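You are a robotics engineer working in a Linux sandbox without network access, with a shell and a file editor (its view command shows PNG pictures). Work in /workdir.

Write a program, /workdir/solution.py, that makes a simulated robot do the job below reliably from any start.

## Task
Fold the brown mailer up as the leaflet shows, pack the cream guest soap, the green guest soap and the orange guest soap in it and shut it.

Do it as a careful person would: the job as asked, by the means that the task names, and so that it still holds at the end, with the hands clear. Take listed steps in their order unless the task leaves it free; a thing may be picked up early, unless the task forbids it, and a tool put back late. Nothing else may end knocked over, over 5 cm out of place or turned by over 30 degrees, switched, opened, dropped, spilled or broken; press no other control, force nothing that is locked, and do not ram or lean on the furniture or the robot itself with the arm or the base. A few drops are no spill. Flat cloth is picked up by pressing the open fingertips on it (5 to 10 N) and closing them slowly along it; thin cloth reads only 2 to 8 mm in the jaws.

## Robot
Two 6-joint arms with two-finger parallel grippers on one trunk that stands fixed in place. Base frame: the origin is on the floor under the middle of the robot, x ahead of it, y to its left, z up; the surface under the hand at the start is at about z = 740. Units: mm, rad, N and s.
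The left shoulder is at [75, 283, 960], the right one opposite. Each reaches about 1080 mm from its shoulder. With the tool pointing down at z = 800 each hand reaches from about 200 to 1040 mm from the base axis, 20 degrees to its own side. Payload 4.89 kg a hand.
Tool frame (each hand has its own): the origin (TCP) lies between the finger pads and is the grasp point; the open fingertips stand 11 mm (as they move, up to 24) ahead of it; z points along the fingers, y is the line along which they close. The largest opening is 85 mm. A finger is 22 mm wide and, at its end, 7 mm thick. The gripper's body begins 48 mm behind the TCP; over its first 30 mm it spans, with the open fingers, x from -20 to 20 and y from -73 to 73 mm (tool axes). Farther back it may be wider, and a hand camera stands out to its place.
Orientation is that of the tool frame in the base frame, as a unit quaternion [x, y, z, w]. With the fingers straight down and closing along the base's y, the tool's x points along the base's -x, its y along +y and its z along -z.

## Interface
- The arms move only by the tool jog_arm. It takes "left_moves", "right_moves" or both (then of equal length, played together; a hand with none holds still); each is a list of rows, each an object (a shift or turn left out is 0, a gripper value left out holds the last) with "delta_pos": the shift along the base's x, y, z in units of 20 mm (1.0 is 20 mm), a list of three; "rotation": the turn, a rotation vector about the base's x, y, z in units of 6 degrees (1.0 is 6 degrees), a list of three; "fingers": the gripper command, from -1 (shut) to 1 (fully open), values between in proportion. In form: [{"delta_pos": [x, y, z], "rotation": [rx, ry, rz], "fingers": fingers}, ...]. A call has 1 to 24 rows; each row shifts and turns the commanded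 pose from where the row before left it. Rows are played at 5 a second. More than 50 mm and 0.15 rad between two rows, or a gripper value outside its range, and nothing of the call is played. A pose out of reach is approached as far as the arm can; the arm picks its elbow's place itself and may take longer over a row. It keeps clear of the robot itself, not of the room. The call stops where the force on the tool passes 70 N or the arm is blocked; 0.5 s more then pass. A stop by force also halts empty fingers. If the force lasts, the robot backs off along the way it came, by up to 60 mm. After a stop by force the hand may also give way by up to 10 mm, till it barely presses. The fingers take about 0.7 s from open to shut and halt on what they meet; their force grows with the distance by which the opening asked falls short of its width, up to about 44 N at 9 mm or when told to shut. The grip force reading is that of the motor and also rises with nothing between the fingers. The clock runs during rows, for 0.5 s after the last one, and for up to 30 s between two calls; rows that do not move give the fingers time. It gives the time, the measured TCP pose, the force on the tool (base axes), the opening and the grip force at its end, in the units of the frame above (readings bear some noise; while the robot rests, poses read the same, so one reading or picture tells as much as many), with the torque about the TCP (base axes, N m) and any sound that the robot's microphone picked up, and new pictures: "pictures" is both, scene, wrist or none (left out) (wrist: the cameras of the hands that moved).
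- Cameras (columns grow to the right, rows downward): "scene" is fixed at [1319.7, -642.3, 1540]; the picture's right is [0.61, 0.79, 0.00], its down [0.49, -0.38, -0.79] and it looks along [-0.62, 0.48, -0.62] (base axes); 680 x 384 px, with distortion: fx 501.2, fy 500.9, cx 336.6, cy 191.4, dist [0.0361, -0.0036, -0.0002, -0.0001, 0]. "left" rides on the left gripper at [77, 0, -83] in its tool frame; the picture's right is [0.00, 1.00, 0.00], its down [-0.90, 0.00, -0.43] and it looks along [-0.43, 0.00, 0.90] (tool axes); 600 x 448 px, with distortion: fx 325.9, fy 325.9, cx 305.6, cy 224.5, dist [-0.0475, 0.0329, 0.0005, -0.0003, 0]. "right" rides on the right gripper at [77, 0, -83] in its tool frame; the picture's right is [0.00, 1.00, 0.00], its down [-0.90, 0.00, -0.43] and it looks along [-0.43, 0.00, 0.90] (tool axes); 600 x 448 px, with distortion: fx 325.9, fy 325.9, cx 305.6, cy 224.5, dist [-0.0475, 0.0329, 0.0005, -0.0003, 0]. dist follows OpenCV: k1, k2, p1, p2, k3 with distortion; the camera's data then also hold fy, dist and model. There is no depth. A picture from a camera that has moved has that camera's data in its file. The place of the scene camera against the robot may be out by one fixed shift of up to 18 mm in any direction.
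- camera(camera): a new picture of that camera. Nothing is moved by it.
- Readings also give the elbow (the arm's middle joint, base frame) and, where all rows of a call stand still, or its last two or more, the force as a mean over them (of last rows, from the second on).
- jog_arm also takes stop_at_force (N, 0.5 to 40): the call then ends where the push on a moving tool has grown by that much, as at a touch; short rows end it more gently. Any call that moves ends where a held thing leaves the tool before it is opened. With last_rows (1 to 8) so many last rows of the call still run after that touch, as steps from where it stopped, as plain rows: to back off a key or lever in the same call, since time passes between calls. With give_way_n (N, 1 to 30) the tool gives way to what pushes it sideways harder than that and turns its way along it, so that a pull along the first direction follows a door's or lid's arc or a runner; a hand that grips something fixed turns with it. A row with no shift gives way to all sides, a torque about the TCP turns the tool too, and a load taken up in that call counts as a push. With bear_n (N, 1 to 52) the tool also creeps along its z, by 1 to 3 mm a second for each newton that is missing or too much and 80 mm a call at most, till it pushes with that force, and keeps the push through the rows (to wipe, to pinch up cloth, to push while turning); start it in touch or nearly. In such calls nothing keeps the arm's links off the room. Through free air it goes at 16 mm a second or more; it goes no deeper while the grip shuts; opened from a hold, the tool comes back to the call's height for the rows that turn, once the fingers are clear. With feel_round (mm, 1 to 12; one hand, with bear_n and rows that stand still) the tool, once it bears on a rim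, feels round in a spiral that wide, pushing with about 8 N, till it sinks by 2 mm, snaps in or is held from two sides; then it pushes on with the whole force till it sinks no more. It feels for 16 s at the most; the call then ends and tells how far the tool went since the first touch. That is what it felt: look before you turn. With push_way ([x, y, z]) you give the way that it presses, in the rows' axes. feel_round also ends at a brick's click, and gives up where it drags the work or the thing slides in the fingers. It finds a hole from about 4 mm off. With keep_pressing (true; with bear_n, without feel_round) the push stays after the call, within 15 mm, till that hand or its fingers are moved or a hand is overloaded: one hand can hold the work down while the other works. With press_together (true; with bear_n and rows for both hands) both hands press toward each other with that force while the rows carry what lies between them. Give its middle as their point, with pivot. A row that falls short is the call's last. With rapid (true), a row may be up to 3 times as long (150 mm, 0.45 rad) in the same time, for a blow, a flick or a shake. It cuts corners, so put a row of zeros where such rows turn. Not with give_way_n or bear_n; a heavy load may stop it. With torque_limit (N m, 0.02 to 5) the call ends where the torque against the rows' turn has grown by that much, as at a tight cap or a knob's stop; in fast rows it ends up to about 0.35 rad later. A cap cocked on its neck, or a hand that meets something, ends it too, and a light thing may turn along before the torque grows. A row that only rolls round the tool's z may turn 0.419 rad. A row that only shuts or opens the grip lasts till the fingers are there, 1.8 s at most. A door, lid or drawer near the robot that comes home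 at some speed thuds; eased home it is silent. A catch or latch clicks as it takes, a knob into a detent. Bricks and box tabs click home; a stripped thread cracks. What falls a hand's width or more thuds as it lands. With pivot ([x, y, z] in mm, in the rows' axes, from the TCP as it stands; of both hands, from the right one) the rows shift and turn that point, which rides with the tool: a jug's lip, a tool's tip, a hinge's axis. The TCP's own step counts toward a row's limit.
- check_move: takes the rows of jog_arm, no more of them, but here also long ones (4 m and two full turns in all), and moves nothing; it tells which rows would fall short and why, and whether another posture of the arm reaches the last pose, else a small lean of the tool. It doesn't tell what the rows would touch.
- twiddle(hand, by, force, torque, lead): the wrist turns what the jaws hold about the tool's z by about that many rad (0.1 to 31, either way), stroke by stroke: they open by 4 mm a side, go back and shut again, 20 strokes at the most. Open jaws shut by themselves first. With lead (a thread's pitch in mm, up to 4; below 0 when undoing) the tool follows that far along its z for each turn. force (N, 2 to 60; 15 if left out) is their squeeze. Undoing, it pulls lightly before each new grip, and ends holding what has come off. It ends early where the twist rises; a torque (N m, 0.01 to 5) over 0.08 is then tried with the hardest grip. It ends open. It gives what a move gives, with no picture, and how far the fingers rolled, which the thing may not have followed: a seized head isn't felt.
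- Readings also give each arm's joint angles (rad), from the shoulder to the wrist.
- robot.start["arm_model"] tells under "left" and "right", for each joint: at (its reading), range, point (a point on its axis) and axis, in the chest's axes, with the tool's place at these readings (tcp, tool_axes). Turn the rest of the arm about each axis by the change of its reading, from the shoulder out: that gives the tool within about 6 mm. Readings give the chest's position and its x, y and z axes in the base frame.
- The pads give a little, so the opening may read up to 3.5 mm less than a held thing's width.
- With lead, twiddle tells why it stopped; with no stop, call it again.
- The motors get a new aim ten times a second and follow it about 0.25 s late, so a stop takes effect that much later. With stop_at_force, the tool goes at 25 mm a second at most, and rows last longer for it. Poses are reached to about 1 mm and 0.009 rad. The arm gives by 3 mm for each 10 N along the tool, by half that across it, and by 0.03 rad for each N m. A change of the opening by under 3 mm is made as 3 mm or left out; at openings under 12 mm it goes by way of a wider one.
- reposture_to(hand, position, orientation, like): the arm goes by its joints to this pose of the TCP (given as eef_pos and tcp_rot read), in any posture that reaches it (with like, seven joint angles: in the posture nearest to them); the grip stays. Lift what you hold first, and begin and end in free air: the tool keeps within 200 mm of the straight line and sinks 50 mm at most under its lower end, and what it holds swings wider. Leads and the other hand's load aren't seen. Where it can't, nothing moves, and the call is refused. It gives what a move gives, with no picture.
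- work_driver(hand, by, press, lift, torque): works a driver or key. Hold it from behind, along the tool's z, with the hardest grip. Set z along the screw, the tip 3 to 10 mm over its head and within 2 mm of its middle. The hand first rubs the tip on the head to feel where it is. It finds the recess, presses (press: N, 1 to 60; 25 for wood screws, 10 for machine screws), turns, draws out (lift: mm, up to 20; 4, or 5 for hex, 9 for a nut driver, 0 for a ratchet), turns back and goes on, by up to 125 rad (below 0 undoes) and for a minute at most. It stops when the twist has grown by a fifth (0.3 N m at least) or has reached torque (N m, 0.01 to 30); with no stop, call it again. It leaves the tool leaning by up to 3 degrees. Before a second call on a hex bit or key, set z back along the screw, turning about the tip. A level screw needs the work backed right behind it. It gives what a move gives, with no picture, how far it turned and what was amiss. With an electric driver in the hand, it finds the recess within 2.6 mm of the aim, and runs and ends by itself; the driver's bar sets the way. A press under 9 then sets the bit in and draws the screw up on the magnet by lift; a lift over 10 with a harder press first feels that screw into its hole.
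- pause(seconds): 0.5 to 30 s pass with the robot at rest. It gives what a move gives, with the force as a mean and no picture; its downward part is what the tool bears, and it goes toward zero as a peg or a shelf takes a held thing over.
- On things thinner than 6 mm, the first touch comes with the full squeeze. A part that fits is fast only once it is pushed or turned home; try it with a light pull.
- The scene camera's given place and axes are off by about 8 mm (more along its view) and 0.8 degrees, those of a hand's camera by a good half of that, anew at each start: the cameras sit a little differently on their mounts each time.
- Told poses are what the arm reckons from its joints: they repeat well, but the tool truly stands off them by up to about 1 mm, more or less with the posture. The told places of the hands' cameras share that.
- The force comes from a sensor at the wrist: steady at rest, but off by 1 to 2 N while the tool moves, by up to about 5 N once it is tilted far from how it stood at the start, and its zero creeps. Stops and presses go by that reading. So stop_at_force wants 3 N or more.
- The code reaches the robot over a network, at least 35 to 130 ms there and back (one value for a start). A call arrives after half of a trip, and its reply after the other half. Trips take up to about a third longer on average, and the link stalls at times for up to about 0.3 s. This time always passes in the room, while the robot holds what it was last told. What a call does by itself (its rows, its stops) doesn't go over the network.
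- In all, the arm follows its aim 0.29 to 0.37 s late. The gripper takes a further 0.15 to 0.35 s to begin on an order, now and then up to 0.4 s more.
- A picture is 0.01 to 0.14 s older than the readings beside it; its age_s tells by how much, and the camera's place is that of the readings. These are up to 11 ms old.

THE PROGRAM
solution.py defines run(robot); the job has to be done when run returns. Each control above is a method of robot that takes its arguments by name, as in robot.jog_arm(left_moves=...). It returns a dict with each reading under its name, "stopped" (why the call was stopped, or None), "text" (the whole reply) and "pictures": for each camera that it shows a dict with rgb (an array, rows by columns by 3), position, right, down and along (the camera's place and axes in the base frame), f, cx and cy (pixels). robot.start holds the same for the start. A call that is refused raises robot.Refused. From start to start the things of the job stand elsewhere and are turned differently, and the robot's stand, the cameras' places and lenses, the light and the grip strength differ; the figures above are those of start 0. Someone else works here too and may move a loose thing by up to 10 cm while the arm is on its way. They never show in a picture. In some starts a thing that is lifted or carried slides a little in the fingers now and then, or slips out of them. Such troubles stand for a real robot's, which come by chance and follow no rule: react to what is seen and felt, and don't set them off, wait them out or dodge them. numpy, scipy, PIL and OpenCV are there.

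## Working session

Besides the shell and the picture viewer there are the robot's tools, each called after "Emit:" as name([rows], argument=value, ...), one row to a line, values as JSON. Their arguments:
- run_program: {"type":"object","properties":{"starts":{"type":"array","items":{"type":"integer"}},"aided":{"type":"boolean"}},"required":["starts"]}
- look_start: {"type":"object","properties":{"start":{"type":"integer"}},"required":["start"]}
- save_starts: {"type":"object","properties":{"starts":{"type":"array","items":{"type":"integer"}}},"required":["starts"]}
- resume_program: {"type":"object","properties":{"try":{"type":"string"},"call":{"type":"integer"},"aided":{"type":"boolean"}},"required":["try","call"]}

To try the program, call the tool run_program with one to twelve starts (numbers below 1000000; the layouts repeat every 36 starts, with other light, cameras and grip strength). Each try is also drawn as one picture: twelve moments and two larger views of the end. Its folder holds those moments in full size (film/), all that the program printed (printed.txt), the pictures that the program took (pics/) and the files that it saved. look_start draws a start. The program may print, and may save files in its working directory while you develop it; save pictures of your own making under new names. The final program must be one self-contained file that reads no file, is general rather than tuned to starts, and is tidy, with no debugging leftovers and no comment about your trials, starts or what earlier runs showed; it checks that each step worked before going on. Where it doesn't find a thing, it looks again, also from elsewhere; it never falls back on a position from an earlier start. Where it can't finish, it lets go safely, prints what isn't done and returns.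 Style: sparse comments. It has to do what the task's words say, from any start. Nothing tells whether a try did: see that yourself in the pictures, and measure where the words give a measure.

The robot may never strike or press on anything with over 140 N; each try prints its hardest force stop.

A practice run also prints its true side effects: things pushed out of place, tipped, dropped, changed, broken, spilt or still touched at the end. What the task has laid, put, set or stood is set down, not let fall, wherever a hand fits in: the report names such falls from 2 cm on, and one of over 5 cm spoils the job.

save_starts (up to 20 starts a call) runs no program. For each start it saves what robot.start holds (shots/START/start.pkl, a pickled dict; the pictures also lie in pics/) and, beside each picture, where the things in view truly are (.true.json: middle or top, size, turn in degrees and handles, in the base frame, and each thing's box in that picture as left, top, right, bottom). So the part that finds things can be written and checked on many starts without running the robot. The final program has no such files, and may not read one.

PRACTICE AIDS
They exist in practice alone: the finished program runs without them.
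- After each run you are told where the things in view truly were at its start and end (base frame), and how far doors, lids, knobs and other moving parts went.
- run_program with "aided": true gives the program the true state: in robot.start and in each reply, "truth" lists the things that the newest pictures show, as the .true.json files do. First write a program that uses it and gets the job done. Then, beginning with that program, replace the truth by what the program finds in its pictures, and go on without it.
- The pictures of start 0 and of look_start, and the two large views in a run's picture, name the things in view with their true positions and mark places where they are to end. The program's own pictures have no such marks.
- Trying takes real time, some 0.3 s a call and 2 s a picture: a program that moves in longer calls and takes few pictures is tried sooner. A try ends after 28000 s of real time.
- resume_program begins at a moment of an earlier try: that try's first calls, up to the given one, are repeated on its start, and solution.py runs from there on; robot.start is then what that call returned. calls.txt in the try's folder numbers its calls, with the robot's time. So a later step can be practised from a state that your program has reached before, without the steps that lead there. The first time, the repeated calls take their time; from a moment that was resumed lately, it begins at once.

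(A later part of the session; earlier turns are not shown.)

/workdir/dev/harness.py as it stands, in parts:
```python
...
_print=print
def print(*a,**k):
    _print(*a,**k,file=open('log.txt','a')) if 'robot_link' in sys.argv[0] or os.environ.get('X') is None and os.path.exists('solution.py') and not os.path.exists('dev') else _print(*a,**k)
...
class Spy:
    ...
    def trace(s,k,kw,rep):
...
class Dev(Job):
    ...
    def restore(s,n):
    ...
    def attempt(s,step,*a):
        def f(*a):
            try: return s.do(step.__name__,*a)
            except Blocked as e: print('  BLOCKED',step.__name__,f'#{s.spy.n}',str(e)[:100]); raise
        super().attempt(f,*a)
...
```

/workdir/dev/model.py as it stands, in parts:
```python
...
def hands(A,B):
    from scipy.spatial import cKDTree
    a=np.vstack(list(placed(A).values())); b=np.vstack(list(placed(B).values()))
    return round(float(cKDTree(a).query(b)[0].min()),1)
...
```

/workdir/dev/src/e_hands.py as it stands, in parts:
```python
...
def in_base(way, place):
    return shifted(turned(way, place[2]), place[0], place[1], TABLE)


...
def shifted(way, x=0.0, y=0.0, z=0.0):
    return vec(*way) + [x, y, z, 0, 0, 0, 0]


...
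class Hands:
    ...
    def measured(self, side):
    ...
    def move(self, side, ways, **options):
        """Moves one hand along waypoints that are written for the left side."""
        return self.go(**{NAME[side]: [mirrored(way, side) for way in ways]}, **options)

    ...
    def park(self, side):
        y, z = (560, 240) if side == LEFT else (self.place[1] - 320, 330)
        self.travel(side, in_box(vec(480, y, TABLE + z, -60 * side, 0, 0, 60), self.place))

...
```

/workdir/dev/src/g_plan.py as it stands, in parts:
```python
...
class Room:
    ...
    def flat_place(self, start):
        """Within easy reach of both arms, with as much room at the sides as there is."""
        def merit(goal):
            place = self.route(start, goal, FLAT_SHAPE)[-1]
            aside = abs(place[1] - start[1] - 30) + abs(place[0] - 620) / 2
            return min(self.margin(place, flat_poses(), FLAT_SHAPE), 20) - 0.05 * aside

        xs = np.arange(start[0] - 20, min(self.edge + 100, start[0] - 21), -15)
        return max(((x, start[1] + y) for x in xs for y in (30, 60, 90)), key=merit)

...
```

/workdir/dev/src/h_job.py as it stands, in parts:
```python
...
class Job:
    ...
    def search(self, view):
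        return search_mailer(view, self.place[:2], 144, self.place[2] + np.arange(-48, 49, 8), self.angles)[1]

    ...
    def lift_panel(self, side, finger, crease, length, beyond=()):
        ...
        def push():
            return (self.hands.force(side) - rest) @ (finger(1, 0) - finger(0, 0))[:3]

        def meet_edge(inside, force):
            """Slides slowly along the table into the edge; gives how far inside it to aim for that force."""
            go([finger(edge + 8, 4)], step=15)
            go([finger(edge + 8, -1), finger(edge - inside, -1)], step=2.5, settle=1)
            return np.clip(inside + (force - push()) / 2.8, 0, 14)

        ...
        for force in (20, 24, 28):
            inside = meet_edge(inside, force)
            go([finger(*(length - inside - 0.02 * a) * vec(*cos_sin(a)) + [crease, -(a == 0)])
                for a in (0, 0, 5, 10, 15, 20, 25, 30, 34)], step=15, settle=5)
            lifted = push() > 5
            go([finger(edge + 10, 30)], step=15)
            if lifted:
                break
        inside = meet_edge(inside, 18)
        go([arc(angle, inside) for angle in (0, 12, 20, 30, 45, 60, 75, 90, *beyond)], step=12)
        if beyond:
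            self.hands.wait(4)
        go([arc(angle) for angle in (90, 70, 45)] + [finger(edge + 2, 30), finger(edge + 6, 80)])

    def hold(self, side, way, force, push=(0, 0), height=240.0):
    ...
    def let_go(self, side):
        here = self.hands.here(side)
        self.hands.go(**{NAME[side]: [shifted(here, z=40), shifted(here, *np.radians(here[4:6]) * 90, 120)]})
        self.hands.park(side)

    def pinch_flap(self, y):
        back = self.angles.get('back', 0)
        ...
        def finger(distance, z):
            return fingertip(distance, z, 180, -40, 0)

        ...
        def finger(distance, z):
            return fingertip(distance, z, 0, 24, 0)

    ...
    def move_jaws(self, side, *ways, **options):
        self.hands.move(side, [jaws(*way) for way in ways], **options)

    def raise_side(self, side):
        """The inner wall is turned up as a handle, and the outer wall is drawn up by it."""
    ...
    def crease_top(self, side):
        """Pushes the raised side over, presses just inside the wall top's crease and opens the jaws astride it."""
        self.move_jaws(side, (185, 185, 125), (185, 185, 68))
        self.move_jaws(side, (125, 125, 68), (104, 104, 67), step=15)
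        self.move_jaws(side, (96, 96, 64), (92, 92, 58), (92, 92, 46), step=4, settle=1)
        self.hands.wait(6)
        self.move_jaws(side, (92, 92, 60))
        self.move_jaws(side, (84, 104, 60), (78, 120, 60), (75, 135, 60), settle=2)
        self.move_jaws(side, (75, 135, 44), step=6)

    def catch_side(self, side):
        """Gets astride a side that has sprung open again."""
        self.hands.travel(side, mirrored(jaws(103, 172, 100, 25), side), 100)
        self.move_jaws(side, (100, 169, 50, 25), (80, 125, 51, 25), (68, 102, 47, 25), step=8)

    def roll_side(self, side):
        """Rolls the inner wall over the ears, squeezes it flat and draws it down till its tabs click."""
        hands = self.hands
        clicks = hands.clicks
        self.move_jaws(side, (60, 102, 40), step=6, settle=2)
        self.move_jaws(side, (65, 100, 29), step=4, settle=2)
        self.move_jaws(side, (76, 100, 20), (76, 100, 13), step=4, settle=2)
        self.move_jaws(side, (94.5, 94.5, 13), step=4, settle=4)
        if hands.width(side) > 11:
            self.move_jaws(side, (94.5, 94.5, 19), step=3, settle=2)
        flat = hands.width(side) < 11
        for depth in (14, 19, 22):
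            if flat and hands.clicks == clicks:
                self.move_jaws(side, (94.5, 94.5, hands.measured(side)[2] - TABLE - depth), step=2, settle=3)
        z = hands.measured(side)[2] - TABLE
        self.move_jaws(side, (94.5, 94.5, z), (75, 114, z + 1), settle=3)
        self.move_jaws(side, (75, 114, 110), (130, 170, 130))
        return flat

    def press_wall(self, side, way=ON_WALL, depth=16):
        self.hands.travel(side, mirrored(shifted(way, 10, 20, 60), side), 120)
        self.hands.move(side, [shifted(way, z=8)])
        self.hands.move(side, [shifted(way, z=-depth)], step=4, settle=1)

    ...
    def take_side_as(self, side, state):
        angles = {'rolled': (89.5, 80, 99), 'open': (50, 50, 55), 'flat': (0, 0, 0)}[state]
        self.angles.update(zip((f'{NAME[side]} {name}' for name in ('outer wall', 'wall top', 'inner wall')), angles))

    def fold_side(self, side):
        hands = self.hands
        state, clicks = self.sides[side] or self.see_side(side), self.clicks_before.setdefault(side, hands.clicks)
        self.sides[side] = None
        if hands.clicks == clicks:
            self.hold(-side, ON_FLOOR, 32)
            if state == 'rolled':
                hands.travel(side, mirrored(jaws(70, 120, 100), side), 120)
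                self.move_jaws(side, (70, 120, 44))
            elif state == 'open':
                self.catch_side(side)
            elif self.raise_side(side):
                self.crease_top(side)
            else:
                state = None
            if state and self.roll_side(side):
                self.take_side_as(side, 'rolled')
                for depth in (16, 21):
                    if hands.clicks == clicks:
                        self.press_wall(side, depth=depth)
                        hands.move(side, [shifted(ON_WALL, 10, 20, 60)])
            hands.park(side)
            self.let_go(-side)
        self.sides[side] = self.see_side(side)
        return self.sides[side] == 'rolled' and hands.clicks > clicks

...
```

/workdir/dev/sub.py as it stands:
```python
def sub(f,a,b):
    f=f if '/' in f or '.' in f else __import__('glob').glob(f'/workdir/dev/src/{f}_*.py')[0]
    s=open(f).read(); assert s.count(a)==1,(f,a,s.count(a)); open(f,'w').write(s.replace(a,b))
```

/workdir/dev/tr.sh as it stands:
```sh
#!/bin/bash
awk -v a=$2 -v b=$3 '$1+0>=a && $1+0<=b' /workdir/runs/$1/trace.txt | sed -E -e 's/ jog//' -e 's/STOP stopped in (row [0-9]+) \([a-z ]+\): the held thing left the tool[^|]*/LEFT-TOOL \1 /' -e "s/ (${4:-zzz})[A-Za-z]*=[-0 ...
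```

```bash
cd /workdir; dev/tr.sh 063_start50 200 292 'flap|lid|Lwing|Rwing|L[bf]' 250 | sed -E 's/ t=[0-9]+//; s/d=\[/[/; s/RfrontE/fE/; s/RbackE/bE/; s/Rinner/C/; s/Rtop/B/; s/Router/A/; s/ w0.0 F\([^)]*\) R/ R/' | grep -E ' R\[|STOP' | awk '($1>203 && $1<226) || $1>266' | cut -c1-150;  dev/tr.sh 063_start50 285 292 'flap|lid|Lwing|Rwing|L[bf]' 200
```

```text
204 l[6 35 3 -90 7 6] R[-0 -136 135 180 0 -25] w76.0 F(1 1 1)  | front=85 back=81 C=69 fE=84 bE=94 [ 2.5 10.6  0.6]
205 l[6 35 3 -90 6 6] R[0 -138 101 180 0 -25] w76.0 F(1 2 -0)  | front=85 back=81 C=69 B=38 fE=84 bE=94 A=15 [ 2.5 10.6  0.6]
206 l[6 35 3 -90 6 6] R[0 -90 56 180 0 -25] w36.9 F(2 1 1)  | C=89 bE=94 fE=94 B=53 A=25 front=85 back=81 [ 2.5 10.6  0.6]
207 l[6 35 3 -90 7 6] R[-0 -83 41 181 0 -1] w39.9 F(2 -9 2)  | C=89 bE=94 fE=87 front=85 A=21 B=50 back=80 [ 2.5 11.6 -0.4]
208 l[6 35 3 -90 7 6] R[1 -84 32 181 0 -1] w33.8 F(2 -5 3)  | C=99 bE=94 fE=89 A=18 front=85 B=55 back=77 [ 2.5 11.6 -0.4]
209 l[6 35 3 -90 7 6] R[0 -89 15 180 -0 0] w23.2 F(1 0 1)  | C=113 fE=86 bE=94 A=7 front=85 B=62 back=77 [ 2.5 11.6 -0.4]
210 l[6 35 3 -90 6 6] R[0 -91 14 180 -0 -1] w3.4 F(0 9 -0)  | bE=81 fE=81 C=126 front=85 B=47 back=77 [ 2.5 11.6 -0.4]
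211 l[6 35 3 -90 6 6] R[1 -92 9 180 -0 -0] w4.2 F(-3 4 18)  | fE=80 bE=80 C=142 front=90 B=36 back=84 [ 2.5 10.6 -0.4]
212 l[6 35 3 -90 6 6] R[1 -93 6 180 -0 -0] w4.2 F(-4 4 38)  | bE=80 fE=80 C=145 front=92 B=36 back=87 [ 2.5 10.6 -0.4]
213 l[6 35 3 -90 6 6] R[1 -93 6 180 -0 -0] w4.2 F(-8 2 54)  | bE=80 fE=80 C=144 front=92 B=37 back=88 [ 2.5 10.6 -0.4]
214 l[6 35 3 -90 6 6] R[0 -95 7 180 0 0] w38.8 F(1 -0 0)  | C=132 bE=80 fE=81 B=47 front=88 back=83 [ 2.5 10.6 -0.4]
215 l[6 35 3 -90 6 6] R[0 -150 131 180 0 -0] w38.8 F(0 0 -0)  | front=87 back=81 C=85 fE=82 bE=82 [ 2.5 10.6 -0.4]
216 l[6 35 3 -90 6 6] R[18 -122 116 90 -0 -20] w44.8 F(-0 1 -0)  | front=87 back=81 C=85 fE=82 B=38 bE=82 [ 2.5 10.6 -0.4]
217 l[6 35 3 -90 6 6] R[8 -102 64 90 0 -20] w44.8 F(1 1 0)  | C=85 front=87 fE=82 bE=82 back=81 B=38 A=13 [ 2.5 10.6 -0.4]
218 l[6 35 3 -90 6 6] R[8 -103 40 90 0 -20] w44.8 F(1 1 0)  | C=100 fE=82 A=12 B=42 bE=82 front=87 back=81 [ 2.5 10.6 -0.4]
219 l[6 35 3 -90 6 6] R[17 -122 116 90 0 -20] w44.8 F(1 1 -1)  | front=87 back=81 C=85 fE=82 B=39 bE=82 [ 2.5 10.6 -0.4]
220 l[6 35 3 -90 6 6] R[17 -123 116 90 0 -20] w44.8 F(1 2 -0)  | front=87 back=81 C=85 fE=82 B=39 bE=82 [ 2.5 10.6 -0.4]
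221 l[6 35 3 -90 6 6] R[8 -103 64 90 0 -20] w44.8 F(1 1 -0)  | C=85 front=87 fE=82 back=81 bE=82 B=39 A=13 [ 2.5 10.6 -0.4]
222 l[6 35 3 -90 6 6] R[8 -102 35 90 0 -20] w44.8 F(1 1 -0)  | C=103 fE=82 A=13 B=44 bE=82 front=87 back=81 [ 2.5 10.6 -0.4]
223 l[6 35 3 -90 6 6] R[18 -123 116 90 0 -20] w44.8 F(1 1 -0)  | front=87 back=81 C=85 fE=82 B=39 bE=82 [ 2.5 10.6 -0.4]
224 l[6 35 3 -90 6 6] R[71 -319 328 62 0 0] w59.3 F(-0 -0 -0)  | front=87 back=81 fE=82 bE=82 A=14 [ 2.5 10.6 -0.4]
269 l[6 34 3 -90 7 6] R[-2 -136 173 180 0 -25] w75.2 F(0 1 -0)  | front=88 back=78 fE=82 bE=89 [-0.8  9.8 -0.3]
270 l[6 34 3 -90 7 6] R[-2 -138 101 180 0 -25] w75.2 F(3 1 0)  | front=88 C=82 back=78 B=36 fE=82 bE=89 A=13 [-0.8  9.8 -0.3]
271 l[6 34 3 -90 7 6] R[-1 -89 55 180 0 -25] w37.2 F(1 1 0)  | C=99 fE=89 bE=89 front=88 A=22 B=45 back=78 [-0.8  9.8 -0.3]
272 l[6 35 3 -90 7 6] R[-1 -83 40 181 0 -1] w41.0 F(-0 -9 0)  | C=97 fE=84 bE=89 front=88 A=19 B=43 back=78 [-1.8  9.8 -0.3]
273 l[6 35 3 -90 7 6] R[-1 -84 32 181 0 -1] w34.6 F(0 -7 3)  | fE=87 C=108 bE=89 A=17 front=88 B=47 back=75 [-1.8  9.8 -0.3]
274 l[6 35 3 -90 7 6] R[-2 -89 14 180 -0 0] w23.6 F(1 0 0)  | fE=84 C=123 bE=89 A=6 front=88 B=52 back=75 [-1.8  9.8 -0.3]
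275 l[6 35 3 -90 7 6] R[-1 -93 14 180 -0 -0] w4.2 F(2 7 -0)  | fE=81 C=126 bE=81 front=88 B=48 back=75 [-1.8  9.8 -1.3]
276 l[6 35 3 -90 7 6] R[-2 -93 9 180 -0 -0] w4.2 F(-7 2 21)  | fE=81 C=132 bE=81 front=92 B=46 back=79 [-1.8  9.8 -0.3]
277 l[6 35 3 -90 7 6] R[-1 -92 6 181 -0 -0] w4.2 F(-8 1 39)  | fE=81 C=135 bE=81 front=92 B=48 back=82 [-1.8  9.8 -0.3]
278 l[6 35 3 -90 7 6] R[-1 -92 6 181 -0 -0] w4.2 F(-11 -1 53)  | fE=81 C=134 bE=81 front=92 B=48 back=83 [-1.8  9.8 -0.3]
279 l[6 35 3 -90 7 6] R[-1 -95 6 180 0 -0] w38.8 F(1 0 0)  | fE=82 C=131 bE=81 front=88 B=50 back=82 [-1.8  9.8 -0.3]
280 l[6 35 3 -90 7 6] R[-2 -150 130 180 0 -0] w38.8 F(1 0 -1)  | front=88 back=81 C=85 fE=82 bE=82 [-1.8  9.8 -0.3]
281 l[6 35 3 -90 7 6] R[17 -122 115 90 0 -20] w44.8 F(1 1 0)  | front=88 back=81 C=85 fE=82 B=38 bE=82 [-1.8  9.8 -0.3]
282 l[6 35 3 -90 7 6] R[7 -102 63 90 0 -20] w44.8 F(1 1 -0)  | C=85 front=88 fE=82 bE=82 B=38 back=81 A=13 [-1.8  9.8 -0.3]
283 l[6 35 3 -90 7 6] R[7 -102 39 90 -0 -20] w44.8 F(1 1 0)  | C=101 fE=82 A=12 front=88 B=43 bE=84 back=83 [-1.8  9.8 -0.3]
284 l[7 35 3 -90 7 6] R[17 -123 115 90 -0 -20] w44.8 F(0 2 -1)  | front=88 back=83 C=85 fE=82 B=39 bE=84 [-1.8  9.8 -0.3]
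285 l[7 35 3 -90 7 6] R[17 -122 115 90 0 -20] w44.8 F(1 1 0)  | front=88 back=83 C=85 fE=82 B=39 bE=84 [-1.8  9.8 -0.3]
286 l[7 35 3 -90 7 6] R[7 -102 63 90 0 -20] w44.8 F(1 1 -0)  | C=85 front=88 fE=82 bE=84 B=39 back=83 A=14 [-1.8  9.8 -0.3]
287 l[7 35 3 -90 7 6] R[7 -102 35 90 -0 -20] w44.8 F(1 -0 1)  | C=104 fE=82 A=12 B=44 front=88 bE=84 back=83 [-1.8  9.8 -0.3]
288 l[7 35 3 -90 7 6] R[17 -122 115 90 -0 -20] w44.8 F(0 1 -1)  | front=88 back=83 C=85 fE=82 B=39 bE=84 [-1.8  9.8 -0.3]
289 l[7 35 3 -90 7 6] R[60 -320 328 60 -0 0] w60.0 F(0 1 -1)  | front=88 back=83 fE=82 bE=84 A=14 [-1.8  9.8 -0.3]
292 l[67 537 239 -60 0 0] w59.3 F(-0 -1 -0) R[47 0 248 -0 16 0] w84.7 F(1 1 -1) heard: thud |  [-274.8  976.8  -76.3]
285 t=679 l[7 35 3 -90 7 6] w0.0 F(-2 1 30) R[17 -122 115 90 0 -20] w44.8 F(1 1 0)  | front=88 back=83 Rinner=85 RfrontE=82 Rtop=39 RbackE=84 d=[-1.8  9.8 -0.3]
286 t=680 l[7 35 3 -90 7 6] w0.0 F(-3 1 31) R[7 -102 63 90 0 -20] w44.8 F(1 1 -0)  | Rinner=85 front=88 RfrontE=82 RbackE=84 Rtop=39 back=83 Router=14 d=[-1.8  9.8 -0.3]
287 t=683 l[7 35 3 -90 7 6] w0.0 F(-3 1 31) R[7 -102 35 90 -0 -20] w44.8 F(1 -0 1)  | Rinner=104 RfrontE=82 Router=12 Rtop=44 front=88 RbackE=84 back=83 d=[-1.8  9.8 -0.3]
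288 t=684 l[7 35 3 -90 7 6] w0.0 F(-3 1 31) R[17 -122 115 90 -0 -20] w44.8 F(0 1 -1)  | front=88 back=83 Rinner=85 RfrontE=82 Rtop=39 RbackE=84 d=[-1.8  9.8 -0.3]
289 t=688 l[7 35 3 -90 7 6] w0.0 F(-3 1 31) R[60 -320 328 60 -0 0] w60.0 F(0 1 -1)  | front=88 back=83 RfrontE=82 RbackE=84 Router=14 d=[-1.8  9.8 -0.3]
290 t=689 L[15 45 110 -90 7 6] w0.0 F(-1 -0 -1) r[61 -320 330 60 -0 -0] w60.0 F(0 1 -1)  | front=88 back=77 RfrontE=82 RbackE=84 d=[-17.8  42.8   2.7]
291 t=694 L[67 537 234 -60 0 0] w59.3 F(-1 -0 -1) r[61 -320 330 60 -0 -0] w60.0 F(0 -0 0)  | front=88 back=73 RfrontE=82 RbackE=84 d=[ 27.2 492.8  35.7]
292 t=697 l[67 537 239 -60 0 0] w59.3 F(-0 -1 -0) R[47 0 248 -0 16 0] w84.7 F(1 1 -1) heard: thud |  d=[-274.8  976.8  -76.3]
```

```bash
cd /workdir; python3 - <<'E'
import re,glob,numpy as np
out=[]
for f in sorted(glob.glob('runs/06[13]*/trace.txt'))+sorted(glob.glob('runs/058*/trace.txt')):
    step=''; L=open(f).read().splitlines()
    for i,l in enumerate(L):
        if not l[0].isdigit(): step=l; continue
        if not step.startswith('fold_side'): continue
        m=re.search(r' ([LR])\[(\S+) (\S+) (\S+) (\S+) .*?\] w\S+ F\((\S+) (\S+) (\S+)\)',l)
        if m and abs(float(m[3]))>210 and abs(float(m[4]))<1.5 and re.search(r'inner=(8|9|10)\d',L[i+1]):
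            s=1 if m[1]=='L' else -1; d=[float(x) for x in re.search(r'd=\[(.*)\]',l)[1].split()]; d2=[float(x) for x in re.search(r'd=\[(.*)\]',L[i+10])[1].split()]
            out.append((s*float(m[3]),s*float(m[7]),s*d[1],s*d2[1]))
o=np.array(out); print(len(o)); e=o[:,0]-o[:,3]; print('touch-truth',e.mean().round(2),e.std().round(2),e.min(),e.max(),'vision',o[:,3].mean().round(2),o[:,3].std().round(2),o[:,3].min(),o[:,3].max(),'F',o[:,1].min(),o[:,1].max())
E
grep -hE "^ +(cream|green|orange)|pack" runs/063_start40/log.txt runs/063_start45/log.txt | cut -c1-110 | head -44
```

```text
42
touch-truth 220.0 1.4 218.5 226.3 vision -1.27 1.35 -3.7 1.7 F -0.0 22.0
  cream 70 -0.12 [ 28.5 -29.5   7. ] err [-209.2  -68.2   44. ] z=755 tilt=0
  cream 240 0.74 [243.3  27.3 -39. ] err [ 2.3 -0.2 -2. ] z=755 tilt=0
  cream 130 0.70 [241.3  27.4 -37. ] err [ 0.3 -0.2  0. ] z=755 tilt=0
  cream 70 -0.13 [ 30.1 -37.6  -1. ] err [-195.2  -72.8   44. ] z=755 tilt=0
  cream 240 0.70 [230.6  24.5 -45. ] err [ 1.9 -0.4  0. ] z=755 tilt=0
  cream 130 0.68 [228.6  24.6 -45. ] err [-0.1 -0.4  0. ] z=755 tilt=0
  cream 70 0.77 [ -0.7 -52.   -0.9] err [ 1.  -0.1 -2. ] z=754 tilt=0
pack['cream'] -> True #284 t=719
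  green 70 0.01 [ -0.7 -52.   -1. ] err [-285.  -155.1   41. ] z=755 tilt=0
  green 240 0.76 [294.2  87.9 -39. ] err [ 2.3 -0.2  3. ] z=755 tilt=0
  green 130 0.72 [292.2  88.  -41. ] err [ 0.3 -0.2  1. ] z=755 tilt=0
  green 70 0.01 [ -0.7 -52.   -1. ] err [-282.1 -158.9   39. ] z=755 tilt=0
  green 240 0.76 [288.9  90.3 -39. ] err [-0.3 -1.7  1. ] z=755 tilt=0
  green 130 0.72 [290.9  90.2 -41. ] err [ 1.7 -1.7 -1. ] z=755 tilt=0
  green 70 0.83 [ 0.8 52.  -1.1] err [ 0.1 -1.2 -1. ] z=754 tilt=0
pack['green'] -> True #319 t=786
  cream 70 0.74 [  1.2 -52.1  -1.1] err [ 3.2 -0.2 -2. ] z=754 tilt=0
  green 70 0.83 [ 0.8 52.  -1.1] err [ 0.2 -1.2 -1. ] z=754 tilt=0
  orange 70 0.03 [ 2.8 51.9 -1.1] err [-330.8 -110.2   37. ] z=755 tilt=0
  orange 240 0.79 [339.3 144.  -39.1] err [ 0.3 -0.2 -1. ] z=755 tilt=0
  orange 130 0.74 [339.3 144.  -37.1] err [ 0.3 -0.2  1. ] z=755 tilt=0
  orange 70 0.77 [-0.1 -2.   2.9] err [-0.1 -1.5  0. ] z=754 tilt=0
pack_between['orange'] -> True #341 t=829
  cream 70 -0.08 [-1.4 60.  -2.6] err [-411.3 -122.2  -24. ] z=755 tilt=0
  cream 240 0.66 [413.  179.   23.4] err [1.9 0.8 2. ] z=755 tilt=0
  cream 130 0.62 [410.9 177.   21.4] err [-0.1 -1.2  0. ] z=755 tilt=0
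  cream 70 0.80 [  1.5 -52.    1.4] err [0.7 0.5 0. ] z=754 tilt=0
pack['cream'] -> True #292 t=727
  green 70 0.03 [  1.5 -52.    1.5] err [-381.3 -303.5  -15. ] z=755 tilt=0
  green 240 0.77 [386.5 248.8  17.5] err [0.9 0.8 1. ] z=755 tilt=0
  green 130 0.70 [386.5 246.8  17.5] err [ 0.9 -1.2  1. ] z=755 tilt=0
  green 70 0.75 [ 2.5 50.   1.5] err [ 0.7 -1.4  2. ] z=754 tilt=0
pack['green'] -> True #313 t=771
  cream 70 0.60 [  1.5 -52.    1.5] err [0.7 0.5 0. ] z=754 tilt=0
  green 70 0.75 [ 2.5 50.   1.5] err [ 0.7 -1.5  2. ] z=754 tilt=0
  orange 70 0.03 [  1.5 -52.    1.5] err [-355.3 -372.5  -19. ] z=755 tilt=0
  orange 240 0.78 [360.1 318.   23.5] err [-0.1  0.8  3. ] z=755 tilt=0
  orange 130 0.72 [360.1 316.   21.5] err [-0.1 -1.2  1. ] z=755 tilt=0
  orange 70 0.73 [ 4.  -2.   1.4] err [ 0.8 -0.5  2. ] z=754 tilt=0
pack_between['orange'] -> True #336 t=816
```

```bash
cd /workdir; dev/tr.sh 063_start40 254 272 'L|R|flap|lid|front|back' 200 | sed -E 's/ t=[0-9]+//; s/ r\[.*\) / /; s/d=\[.*//' | cut -c1-150; dev/tr.sh 063_start40 288 302 'L|R|flap|lid|front|back' 200 | sed -E 's/ t=[0-9]+//; s/ r\[.*\) / /; s/d=\[.*//' | cut -c1-150; echo;  dev/tr.sh 063_start45 262 292 'L|R|flap|lid|front|back' 200 | sed -E 's/ t=[0-9]+//; s/ r\[.*\) / /; s/d=\[.*//' | cut -c1-150 | head -12
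```

```text
254 L[217 48 245 -39 -6 5] w63.6 F(1 0 0)  | 
255 L[230 36 119 -39 -6 5] w63.6 F(1 -0 1)  | 
257 L[232 33 84 -37 -6 5] w63.6 F(1 -0 0)  | 
258 L[240 27 13 -37 -6 5] w64.0 F(-1 1 5)  | 
259 L[241 27 15 -37 -6 5] w46.1 F(1 -0 -0)  | 
260 L[217 14 43 -64 -4 4] w33.2 F(1 0 0)  LEFT-TOOL row 6 | 
261 L[217 14 43 -64 -4 4] w41.2 F(1 1 1)  | 
262 L[215 16 73 -64 -4 4] w41.2 F(1 -0 -0)  | 
263 L[210 21 153 -64 -4 4] w41.2 F(1 0 -0)  | 
264 L[204 27 250 -64 -4 4] w41.2 F(1 0 -0)  | 
265 L[47 -0 245 -0 16 -0] w84.8 F(2 -1 -0)  | 
267 L[190 21 300 -3 0 0] w84.8 F(1 -0 0)  | 
269 L[207 47 246 -45 -6 6] w63.6 F(1 -0 0)  | 
270 L[220 35 120 -45 -6 6] w63.6 F(1 -0 1)  | 
272 L[220 32 85 -45 -6 6] w63.6 F(2 0 0)  | 
289 L[269 108 247 -39 -6 5] w63.6 F(1 -0 1)  | 
290 L[282 97 120 -39 -6 5] w63.6 F(1 0 1)  | 
292 L[284 94 86 -41 -6 5] w63.6 F(1 0 1)  | 
293 L[292 88 11 -41 -6 5] w63.6 F(2 0 1)  | 
294 L[292 88 16 -41 -6 5] w46.3 F(1 0 0)  | 
295 L[271 87 45 -57 -4 5] w33.6 F(1 1 0)  LEFT-TOOL row 5 | 
296 L[271 87 45 -57 -4 5] w40.7 F(2 0 0)  | 
297 L[269 90 75 -57 -4 5] w40.7 F(1 0 -0)  | 
298 L[263 96 155 -57 -4 5] w40.7 F(1 0 0)  | 
299 L[255 104 250 -57 -4 5] w40.7 F(2 1 0)  | 
300 L[47 -0 244 0 16 -0] w84.4 F(1 1 1)  | 
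302 L[243 97 300 -3 -0 0] w84.4 F(1 -0 0)  | 

262 l[100 548 241 -65 -0 0] w58.3 F(1 -0 -1) R[57 28 36 90 0 -0] w43.2 F(0 -0 0)  | 
263 l[100 548 241 -65 -0 0] w58.3 F(1 -0 -1) R[57 28 35 90 0 -0] w2.9 F(-0 -1 1)  | 
264 l[100 548 241 -65 -0 0] w58.3 F(1 -0 -1) R[64 25 33 85 0 -0] w2.9 F(-1 -1 0)  | 
265 l[52 552 241 -60 -0 0] w58.3 F(1 -0 -0) R[58 28 31 90 0 -0] w43.9 F(-0 -1 0)  | 
266 l[52 552 241 -60 -0 0] w58.3 F(0 -0 -1) R[57 28 118 90 0 -0] w43.9 F(0 -1 -0)  | 
267 l[52 552 241 -60 -0 0] w58.3 F(-0 -0 -0) R[47 -0 244 -0 16 0] w85.2 F(-0 -2 -1)  | 
269 l[52 552 241 -60 -0 0] w58.3 F(0 -1 -0) R[-72 -0 305 -0 -0 -0] w85.2 F(0 -0 0)  | 
271 l[58 552 241 -61 -0 0] w58.3 F(0 -1 -0) R[48 -321 337 59 -0 -0] w59.5 F(0 0 0)  | 
272 L[49 0 248 -0 16 -0] w82.8 F(-0 0 -0)  | 
274 L[327 341 301 -1 0 -0] w82.8 F(-1 -0 -1)  | 
276 L[384 167 247 23 -7 -3] w63.1 F(-1 -0 0)  | 
277 L[399 174 121 23 -7 -3] w63.1 F(-0 -0 0)  | 
```

```bash
cd /workdir; python3 - <<'E'
import re,glob,numpy as np
for st,ax,edge,key in (('fold_side',1,208,r'inner=(8|9|10)\d'),('bring',0,265,r'flap=(7|8|9)\d'),('raise_front',0,108,r'front=(7|8|9)\d')):
  out=[]
  for f in sorted(glob.glob('runs/06[13]*/trace.txt'))+sorted(glob.glob('runs/058*/trace.txt')):
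    step=''; L=open(f).read().splitlines()
    for i,l in enumerate(L[:-1]):
        if not l[0].isdigit(): step=l; continue
        if not step.startswith(st): continue
        m=re.search(r' ([LR])\[(\S+) (\S+) (\S+) (\S+) .*?\] w\S+ F\((\S+) (\S+) (\S+)\)',l)
        if m and abs(float(m[2+ax]))>edge and abs(float(m[4]))<1.5 and re.search(key,L[i+1]):
            s=np.sign(float(m[2+ax])); d=[float(x) for x in re.search(r'd=\[(.*)\]',l)[1].split()]
            out.append((s*float(m[2+ax])-edge,s*float(m[6+ax]),s*d[ax]))
  o=np.array(out); print(st,len(o),np.sort(o[:,1])[:5]); o=o[o[:,1]>7]; e=o[:,0]-o[:,2]; print(' touch-truth',e.mean().round(2),e.std().round(2),e.min().round(1),e.max().round(1),'vision',o[:,2].mean().round(2),o[:,2].std().round(2),o[:,2].min(),o[:,2].max())
E
```

```text
fold_side 42 [-0. 13. 13. 14. 14.]
 touch-truth 11.95 0.62 10.6 13.1 vision -1.36 1.46 -4.6 1.4
bring 16 [13. 13. 13. 14. 14.]
 touch-truth 11.91 0.43 11.2 12.7 vision -3.1 1.12 -4.7 -0.8
raise_front 13 [13. 14. 15. 15. 15.]
 touch-truth 11.42 0.52 10.6 12.2 vision -2.03 1.29 -4.0 0.2
```

```bash
cd /workdir
python3 - <<'E'
import sys; sys.path.insert(0,'dev')
from sub import sub
sub('g','self.edge + 100, start[0] - 21','self.edge + 140, start[0] - 21')
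sub('h','''        inside = meet_edge(inside, 18)
''','''        inside = meet_edge(inside, 18)
        if push() > 7:
            outward = in_base(finger(1, 0), self.place) - in_base(finger(0, 0), self.place)
            felt = (self.hands.measured(side) - in_base(finger(edge + 1.5, 0), self.place)) @ outward
            self.hands.place, inside = self.place + felt * outward[:3], inside + felt
''')
sub('h','''        self.move_jaws(side, (75, 135, 44), step=6)
''','''        self.move_jaws(side, (75, 135, 52, 12), (62, 102, 49, 12), step=6)
''')
sub('h','''        self.move_jaws(side, (94.5, 94.5, z), (75, 114, z + 1), settle=3)
        self.move_jaws(side, (75, 114, 110), (130, 170, 130))
        return flat
''','''        # A wall that springs back would jam against a finger that rises close to it.
        inner = 75 if hands.clicks > clicks else 42
        self.move_jaws(side, (94.5, 94.5, z), (inner, 114, z + 3), settle=3)
        self.move_jaws(side, (inner, 114, 110), (130, 170, 130))
''')
s=open('dev/src/h_job.py').read(); a=s.index("            if state == 'rolled':\n"); b=s.index("            hands.park(side)\n            self.let_go(-side)\n        self.sides")
s=s[:a]+'''            if state == 'rolled':
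                self.press_wall(side, depth=21)
                hands.move(side, [shifted(ON_WALL, 10, 20, 60)])
            elif state == 'open':
                self.catch_side(side)
                self.roll_side(side)
            elif self.raise_side(side):
                self.crease_top(side)
                self.roll_side(side)
            if hands.clicks > clicks:
                self.take_side_as(side, 'rolled')
'''+s[b:]
open('dev/src/h_job.py','w').write(s)
E
grep -c "heard: click" runs/06[13]*/trace.txt | tr '\n' ' '; grep -h "heard: click" runs/06[13]*/trace.txt runs/058*/trace.txt | grep -oE " [LR]\[[^]]*\]" | awk '{print $4}' | sort | uniq -c; grep -E "fold_ears|fold_side" runs/063_start45/log.txt; dev/py dev/flat_test.py 14 | head -1
cat > dev/side_test.py <<'E'
exec(open('/workdir/dev/harness.py').read())
def side_test(robot,n,side,dy,depth=None):
    j=Dev(robot); j.restore(n); lift=j.lift_panel
    def lifted(*a):
        lift(*a); print('felt',j.place-j.spy.place); j.hands.place=j.place+[0,side*dy,0]
    j.lift_panel=lifted
    try: j.attempt(j.fold_side,side); _print('OK')
    except Trouble as e: _print('TROUBLE',e)
E
cat > solution.py <<'E'
exec(open('/workdir/dev/side_test.py').read())
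def run(robot): side_test(robot,139,RIGHT,3)
E
```

```text
runs/061_start37/trace.txt:0 runs/061_start49/trace.txt:2 runs/061_start50/trace.txt:0 runs/061_start51/trace.txt:2 runs/061_start58/trace.txt:2 runs/061_start59/trace.txt:2 runs/061_start69/trace.txt:2 runs/061_start71/trace.txt:2 runs/063_start37/trace.txt:2 runs/063_start39/trace.txt:2 runs/063_start40/trace.txt:2 runs/063_start42/trace.txt:2 runs/063_start43/trace.txt:2 runs/063_start44/trace.txt:2 runs/063_start45/trace.txt:2 runs/063_start50/trace.txt:0      11 -179
      2 -180
     13 180
fold_ears[-1] -> True #140 t=355
fold_side[-1] -> True #184 t=462
fold_ears[1] -> True #214 t=548
fold_side[1] -> True #261 t=658
14 [ 710. -231.] [-80. -21.] [12. 99. 99. 41. 26. 99. 99. 99. 28. 92. 99. 93. 60.] [25.]
```

```bash
cd /workdir; python3 - <<'E'
import sys; sys.path.insert(0,'dev')
from sub import sub
sub('h','finger(edge + 1.5, 0), self.place)) @','finger(edge, 0), self.place)) @')
E
cat > solution.py <<'E'
exec(open('/workdir/dev/side_test.py').read())
def run(robot): side_test(robot,140,RIGHT,3)
E
cat > dev/st.sh <<'E'
#!/bin/bash
r=$(ls -t /workdir/runs | head -1); cat /workdir/runs/$r/log.txt | grep -E "felt|STOP|SHORT|->" | cut -c1-120
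/workdir/dev/tr.sh $r ${1:-0} ${2:-9999} 'flap|lid|Lwing|Rwing' 300 | grep -E ' [RL]\[\S+ \S+ \S+ -?1[78].' | sed -E 's/ t=[0-9]+//; s/d=\[.*//; s/[RL]frontE=-1.//; s/[RL]backE=-1.//; s/[RL]frontE/fE/; s/[RL]backE/bE/; s/[RL]inner/C/; s/[RL]top/B/; s/[RL]outer/A/; s/ [lr]\[[^]]*\] w[0-9.]+ F\([^)]*\)//; s/front=/f/; s/back=/b/; s/ +/ /g' | tail -n +${3:-6} | cut -c1-130
E
chmod +x dev/st.sh
```

```text
(no output)
```

Emit:
resume_program(try="063_start45", call=140, aided=true)

```text
start 45: the program ran to its end; ended at 463 s after 45 calls; force stops 1, the hardest at 70 N; side effects: none; picture: runs/064_start45/film.png
truly, at the start (base frame, mm): brown mailer middle [740.0, -110.0, 741.0], turned 90.0 degrees; cream guest soap middle [840.0, 192.0, 755.0], turned 22.0 degrees; brown mailer inside top [736.0, -110.0, 743.0], turned 90.0 degrees; green guest soap middle [814.0, 261.0, 755.0], turned 17.0 degrees; orange guest soap middle [788.0, 330.0, 755.0], turned 21.0 degrees; brown mailer lid middle [576.0, -110.0, 741.0], turned to -0.0 degrees (shut 90.0, open 0.0); brown mailer tuck flap middle [498.0, -110.0, 741.0], turned to -0.0 degrees (shut 90.0, open 0.0); brown mailer left lid wing middle [574.0, -216.0, 741.0], turned to 0.0 degrees (shut 90.0, open 0.0); brown mailer back wall middle [657.0, -110.0, 741.0], turned to -0.0 degrees (shut 90.0, open 0.0); brown mailer left back ear middle [658.0, -230.0, 741.0], turned to 0.0 degrees (shut 90.0, open 0.0); brown mailer right lid wing middle [574.0, -4.0, 741.0], turned to 0.0 degrees (shut 90.0, open 0.0); guest soap tray middle [814.0, 261.0, 746.0], turned 20.0 degrees; brown mailer right back ear middle [658.0, 10.0, 741.0], turned to 0.0 degrees (shut 90.0, open 0.0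); brown mailer left outer wall middle [740.0, -235.0, 741.0], turned to -0.0 degrees (shut 90.0, open 0.0); brown mailer left wall top middle [740.0, -265.0, 741.0], turned to 0.0 degrees (shut 90.0, open 0.0); brown mailer right inner wall middle [740.0, 74.0, 741.0], turned to 0.0 degrees (shut 90.0, open 0.0)
truly, at the end (base frame, mm): brown mailer middle [399.0, 83.0, 741.0], turned 90.0 degrees; cream guest soap middle [840.0, 192.0, 755.0], turned 22.0 degrees; brown mailer inside top [395.0, 83.0, 743.0], turned 90.0 degrees; green guest soap middle [814.0, 261.0, 755.0], turned 17.0 degrees; orange guest soap middle [788.0, 330.0, 755.0], turned 21.0 degrees; brown mailer left lid wing middle [336.0, -22.0, 851.0], turned to 0.1 degrees (shut 90.0, open 0.0); brown mailer left wall top middle [398.0, -12.0, 795.0], turned to 81.6 degrees (shut 90.0, open 0.0); brown mailer tuck flap middle [342.0, 84.0, 925.0], turned to 24.9 degrees (shut 90.0, open 0.0); brown mailer right inner wall middle [400.0, 268.0, 742.0], turned to 0.6 degrees (shut 90.0, open 0.0); brown mailer left outer wall middle [398.0, -15.0, 768.0], turned to 89.5 degrees (shut 90.0, open 0.0); brown mailer left inner wall middle [398.0, -8.0, 769.0], turned to 97.5 degrees (shut 90.0, open 0.0); mailer leaflet middle [487.0, -549.0, 873.0], turned 89.0 degrees; brown mailer right wall top middle [400.0, 238.0, 742.0], turned to -0.7 degrees (shut 90.0, open 0.0); brown mailer right lid wing middle [337.0, 190.0, 851.0], turned to -0.8 degrees (shut 90.0, open 0.0); brown mailer lid middle [337.0, 84.0, 849.0], turned to -1.3 degrees (shut 90.0, open 0.0); brown mailer right front ear middle [462.0, 202.0, 766.0], turned to -12.6 degrees (shut 90.0, open 0.0)
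truly, parts that move: brown mailer lid turns from 90 (shut) to 0 (open) degrees: -0 at the start, -1.3 to 10.3 on the way, -1.3 at the end; brown mailer tuck flap turns from 90 (shut) to 0 (open) degrees: -0 at the start, -0 to 89.7 on the way, 24.9 at the end; brown mailer left lid wing turns from 90 (shut) to 0 (open) degrees: 0 at the start, 0 to 0.1 on the way, 0.1 at the end; brown mailer back wall turns from 90 (shut) to 0 (open) degrees: -0 at the start, -0 to 147 on the way, 87.8 at the end; brown mailer left back ear turns from 90 (shut) to 0 (open) degrees: 0 at the start, -25.9 to 152.6 on the way, 89.5 at the end; brown mailer right lid wing turns from 90 (shut) to 0 (open) degrees: 0 at the start, -13.1 to 1.1 on the way, -0.8 at the end; brown mailer right back ear turns from 90 (shut) to 0 (open) degrees: 0 at the start, -25.9 to 0.3 on the way, -10.4 at the end; brown mailer left outer wall turns from 90 (shut) to 0 (open) degrees: -0 at the start, -0.1 to 90.7 on the way, 89.5 at the end
OK
```

```bash
cd /workdir; dev/st.sh; cat > solution.py <<'E'
exec(open('/workdir/dev/side_test.py').read())
def run(robot): side_test(robot,140,RIGHT,-3)
E
```

```text
felt [-2.3 -2.   0.3]
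   STOP 157 stopped in row 5 (left hand): the force on the tool passed its limit at 70 N (the readings are from after th
fold_side[-1] -> True #185 t=463
163 R[0 -120 125 180 -0 0] w49.7 F(-0 -1 -0) | f82 b82 C=26 fE=84 
164 R[0 -185 71 180 -0 0] w0.0 F(0 -1 1) | C=26 f82 b82 A=50 fE=84 bE=90 
165 R[0 -104 67 180 -0 0] w0.0 F(-0 -1 2) | C=36 B=3 A=86 f82 fE=89 bE=90 b82 
166 R[1 -89 56 180 -0 -0] w0.0 F(-2 0 25) | B=75 C=34 A=91 fE=94 bE=95 f82 b82 
168 R[0 -91 60 180 0 -0] w0.0 F(-0 -1 1) | B=56 C=29 A=89 f83 bE=90 fE=89 b83 
169 R[0 -105 55 180 0 0] w60.0 F(0 -1 1) | B=59 C=40 A=78 bE=90 fE=87 f83 b83 
170 R[0 -83 52 180 -0 -12] w40.8 F(-0 -1 2) | B=61 C=44 A=84 bE=90 fE=88 f83 b83 
171 R[0 -81 40 180 -0 0] w40.8 F(-0 -1 2) | B=70 C=51 A=87 bE=90 fE=89 f83 b83 
172 R[-0 -82 29 180 0 0] w32.9 F(-2 -2 2) | B=75 C=64 A=90 bE=90 fE=90 f83 b83 
173 R[0 -87 13 180 0 0] w22.8 F(0 1 2) | C=77 A=89 B=85 bE=89 fE=89 f84 b84 
174 R[0 -94 14 180 -0 -0] w9.6 F(-2 3 4) | C=109 A=90 B=71 bE=90 fE=90 f84 b84 
175 R[0 -94 12 180 -0 0] w9.6 F(-7 -4 34) heard: click, click | C=98 A=90 B=83 bE=90 fE=90 f87 b87 
176 R[0 -94 13 180 -0 0] w38.4 F(0 -0 0) | C=98 A=90 B=82 bE=90 fE=90 f88 b88 
177 R[0 -149 129 180 -0 -0] w38.4 F(-0 -1 -0) | f88 b88 B=82 C=98 
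```

Emit:
resume_program(try="063_start45", call=140, aided=true)

```text
start 45: the program ran to its end; ended at 463 s after 44 calls; force stops 0; side effects: none; picture: runs/065_start45/film.png
truly, at the start (base frame, mm): brown mailer middle [740.0, -110.0, 741.0], turned 90.0 degrees; cream guest soap middle [840.0, 192.0, 755.0], turned 22.0 degrees; brown mailer inside top [736.0, -110.0, 743.0], turned 90.0 degrees; green guest soap middle [814.0, 261.0, 755.0], turned 17.0 degrees; orange guest soap middle [788.0, 330.0, 755.0], turned 21.0 degrees; brown mailer lid middle [576.0, -110.0, 741.0], turned to -0.0 degrees (shut 90.0, open 0.0); brown mailer tuck flap middle [498.0, -110.0, 741.0], turned to -0.0 degrees (shut 90.0, open 0.0); brown mailer left lid wing middle [574.0, -216.0, 741.0], turned to 0.0 degrees (shut 90.0, open 0.0); brown mailer back wall middle [657.0, -110.0, 741.0], turned to -0.0 degrees (shut 90.0, open 0.0); brown mailer left back ear middle [658.0, -230.0, 741.0], turned to 0.0 degrees (shut 90.0, open 0.0); brown mailer right lid wing middle [574.0, -4.0, 741.0], turned to 0.0 degrees (shut 90.0, open 0.0); guest soap tray middle [814.0, 261.0, 746.0], turned 20.0 degrees; brown mailer right back ear middle [658.0, 10.0, 741.0], turned to 0.0 degrees (shut 90.0, open 0.0); brown mailer left outer wall middle [740.0, -235.0, 741.0], turned to -0.0 degrees (shut 90.0, open 0.0); brown mailer left wall top middle [740.0, -265.0, 741.0], turned to 0.0 degrees (shut 90.0, open 0.0); brown mailer right inner wall middle [740.0, 74.0, 741.0], turned to 0.0 degrees (shut 90.0, open 0.0)
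truly, at the end (base frame, mm): brown mailer middle [399.0, 85.0, 741.0], turned 90.0 degrees; cream guest soap middle [840.0, 192.0, 755.0], turned 22.0 degrees; brown mailer inside top [395.0, 85.0, 743.0], turned 90.0 degrees; green guest soap middle [814.0, 261.0, 755.0], turned 17.0 degrees; orange guest soap middle [788.0, 330.0, 755.0], turned 21.0 degrees; brown mailer left lid wing middle [336.0, -21.0, 851.0], turned to 0.1 degrees (shut 90.0, open 0.0); brown mailer left wall top middle [398.0, -10.0, 795.0], turned to 78.7 degrees (shut 90.0, open 0.0); brown mailer tuck flap middle [342.0, 86.0, 925.0], turned to 24.9 degrees (shut 90.0, open 0.0); brown mailer right inner wall middle [400.0, 269.0, 743.0], turned to 0.7 degrees (shut 90.0, open 0.0); brown mailer left outer wall middle [398.0, -13.0, 768.0], turned to 89.6 degrees (shut 90.0, open 0.0); brown mailer left inner wall middle [398.0, -6.0, 770.0], turned to 100.4 degrees (shut 90.0, open 0.0); mailer leaflet middle [487.0, -549.0, 873.0], turned 89.0 degrees; brown mailer right wall top middle [400.0, 240.0, 742.0], turned to -0.7 degrees (shut 90.0, open 0.0); brown mailer right lid wing middle [337.0, 192.0, 851.0], turned to -0.8 degrees (shut 90.0, open 0.0); brown mailer right front ear middle [463.0, 204.0, 766.0], turned to -12.6 degrees (shut 90.0, open 0.0); brown mailer lid middle [337.0, 86.0, 849.0], turned to -1.2 degrees (shut 90.0, open 0.0)
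truly, parts that move: brown mailer lid turns from 90 (shut) to 0 (open) degrees: -0 at the start, -1.2 to 0.3 on the way, -1.2 at the end; brown mailer tuck flap turns from 90 (shut) to 0 (open) degrees: -0 at the start, -0 to 24.9 on the way, 24.9 at the end; brown mailer left lid wing turns from 90 (shut) to 0 (open) degrees: 0 at the start, 0 to 0.1 on the way, 0.1 at the end; brown mailer back wall turns from 90 (shut) to 0 (open) degrees: -0 at the start, -0 to 87.8 on the way, 87.8 at the end; brown mailer left back ear turns from 90 (shut) to 0 (open) degrees: 0 at the start, 0 to 101.5 on the way, 89.5 at the end; brown mailer right lid wing turns from 90 (shut) to 0 (open) degrees: 0 at the start, -0.9 to 0 on the way, -0.8 at the end; brown mailer right back ear turns from 90 (shut) to 0 (open) degrees: 0 at the start, -10.5 to 0 on the way, -10.4 at the end; brown mailer left outer wall turns from 90 (shut) to 0 (open) degrees: -0 at the start, -0.1 to 91.8 on the way, 89.6 at the end
OK
```

```bash
cd /workdir; dev/st.sh
```

```text
felt [-2.3 -1.5  0.3]
fold_side[-1] -> True #184 t=463
162 R[-1 -185 72 180 -0 -0] w0.0 F(0 -1 0) | C=23 f82 b82 A=51 fE=84 bE=90 
163 R[-0 -105 68 180 -0 -0] w0.0 F(-0 -2 0) | C=32 B=3 f82 A=89 bE=90 fE=89 b82 
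164 R[-0 -91 56 180 -0 -0] w0.0 F(-4 0 23) | B=71 C=39 A=91 bE=94 fE=94 f82 b82 
166 R[-1 -92 61 180 -0 -0] w0.0 F(-0 -1 0) | C=29 B=56 A=86 f83 bE=90 fE=89 b83 
167 R[-0 -105 57 180 -0 -0] w60.0 F(-1 -0 1) | B=58 C=36 A=82 bE=90 fE=88 f83 b83 
168 R[-0 -84 54 180 -0 -12] w41.3 F(1 -2 2) | B=58 C=39 A=89 bE=90 fE=89 f83 b83 
169 R[-0 -82 42 180 0 0] w41.3 F(-1 -3 3) | B=68 C=46 A=90 bE=90 fE=90 f83 b83 
170 R[-0 -84 32 180 -0 0] w35.5 F(0 -5 6) | B=71 C=60 A=91 bE=98 fE=98 f83 b83 
171 R[-0 -90 16 180 -0 0] w24.0 F(-0 -8 5) | C=81 A=91 B=79 bE=93 fE=93 f83 b83 
172 R[-0 -98 15 180 0 1] w9.6 F(0 -10 5) | C=110 A=90 B=70 bE=90 fE=90 f83 b83 
173 R[0 -98 14 180 -0 1] w9.6 F(-5 -14 32) | C=104 A=90 B=76 bE=90 fE=90 f83 b83 
174 R[1 -98 7 180 -0 1] w9.6 F(-2 -15 32) heard: click, click | C=101 A=90 B=80 bE=90 fE=90 f83 b83 
175 R[-0 -95 9 180 -0 -0] w38.4 F(-1 -1 0) | C=100 A=90 B=79 bE=90 fE=90 f88 b87 
176 R[-0 -150 131 180 -0 -0] w38.4 F(0 0 0) | f88 b88 B=79 C=100 
```

```bash
cd /workdir; for r in runs/061_start{49,51,58,59,69,71} runs/063_start{37,39,40,42,43,44,45}; do grep -A14 "^shut_lid" $r/trace.txt | grep -E " R\[" | sed -n 2,5p | sed -E 's/.* R\[(\S+) \S+ (\S+) [^]]*\] w(\S+) F\((\S+) \S+ (\S+)\)/[\1 \2] w\3 F(\4 \5)/; s/ [LR][a-zA-Z]+=[-0-9]+//g; s/ (front|back)=[0-9]+//g; s/STOP[^|]*//; s/d=\[ *(\S+).*/d\1/; s/flap=/f/; s/lid=/l/; s/ +\| +/ /' | tr '\n' ';'; echo; done
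```

```text
[3 170] w0.0 F(0 3) f77 l6 d-1.1;[-2 165] w0.0 F(1 3) f81 l7 d-1.1;[-30 161] w55.1 F(1 4) f81 l6 d-1.1;[23 64] w57.1 F(1 6) l74 f107 d-1.1;
[1 170] w0.0 F(-1 3) f76 l6 d-1.4;[-1 166] w0.0 F(-0 3) f80 l7 d-1.4;[-29 162] w55.1 F(1 4) f79 l7 d-1.4;[24 64] w57.2 F(3 8) l75 f100 d-0.4;
[2 169] w0.0 F(0 4) f79 l6 d0.3;[-0 166] w0.0 F(0 4) f82 l7 d0.3;[-30 162] w54.5 F(1 3) f83 l6 d0.3;[24 65] w56.8 F(2 8) l74 f108 d0.3;
[1 170] w0.0 F(1 4) f78 l5 d0.5;[0 165] w0.0 F(0 3) f81 l7 d0.5;[-28 161] w54.7 F(1 3) f82 l6 d0.5;[25 64] w57.2 F(3 7) l75 f104 d0.5;
[2 170] w0.0 F(-0 3) f77 l6 d0.1;[-0 165] w0.0 F(1 3) f82 l7 d0.1;[-28 161] w54.8 F(1 3) f82 l6 d0.1;[25 64] w56.0 F(5 7) l76 f100 d0.1;
[2 169] w0.0 F(1 3) f78 l6 d0.2;[-1 166] w0.0 F(1 2) f80 l7 d0.2;[-29 162] w55.7 F(1 2) f80 l6 d0.2;[24 65] w58.0 F(4 6) l73 f106 d0.2;
[2 169] w0.0 F(1 4) f78 l6 d-0.6;[-1 165] w0.0 F(0 3) f82 l7 d-0.6;[-29 162] w54.7 F(2 3) f82 l5 d-0.6;[24 65] w56.0 F(5 8) l75 f103 d-0.6;
[2 170] w0.0 F(-0 4) f77 l6 d-1.7;[-0 165] w0.0 F(0 3) f80 l7 d-1.7;[-29 161] w55.5 F(1 3) f80 l6 d-1.7;[24 65] w57.4 F(2 7) l74 f101 d-1.7;
[0 172] w0.0 F(1 4) f76 l5 d-0.;[-2 166] w0.0 F(1 3) f82 l6 d-0.;[-30 162] w54.7 F(1 4) f81 l6 d-0.;[24 66] w56.0 F(4 8) l75 f102 d-0.;
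[3 169] w0.0 F(1 3) f78 l6 d-1.7;[-1 166] w0.0 F(1 3) f84 l5 d-1.7;[-29 162] w56.8 F(0 3) f81 l-5 d-1.7;[26 76] w62.9 F(3 4) f53 l55 d-17.7;
[2 170] w0.0 F(1 3) f77 l6 d-1.;[-1 164] w0.0 F(1 2) f81 l7 d-1.;[-29 161] w55.0 F(1 3) f80 l7 d-1.;[24 64] w57.0 F(2 6) l76 f100 d-1.;
[2 170] w0.0 F(1 3) f78 l6 d1.7;[-0 165] w0.0 F(1 3) f82 l6 d1.7;[-29 161] w55.5 F(2 4) f83 l5 d1.7;[25 65] w56.0 F(4 8) l74 f107 d1.7;
[-1 171] w0.0 F(1 4) f76 l5 d1.1;[-1 165] w0.0 F(0 3) f81 l7 d2.1;[-29 161] w55.7 F(2 3) f80 l6 d2.1;[24 64] w55.9 F(3 8) l74 f108 d2.1;
```

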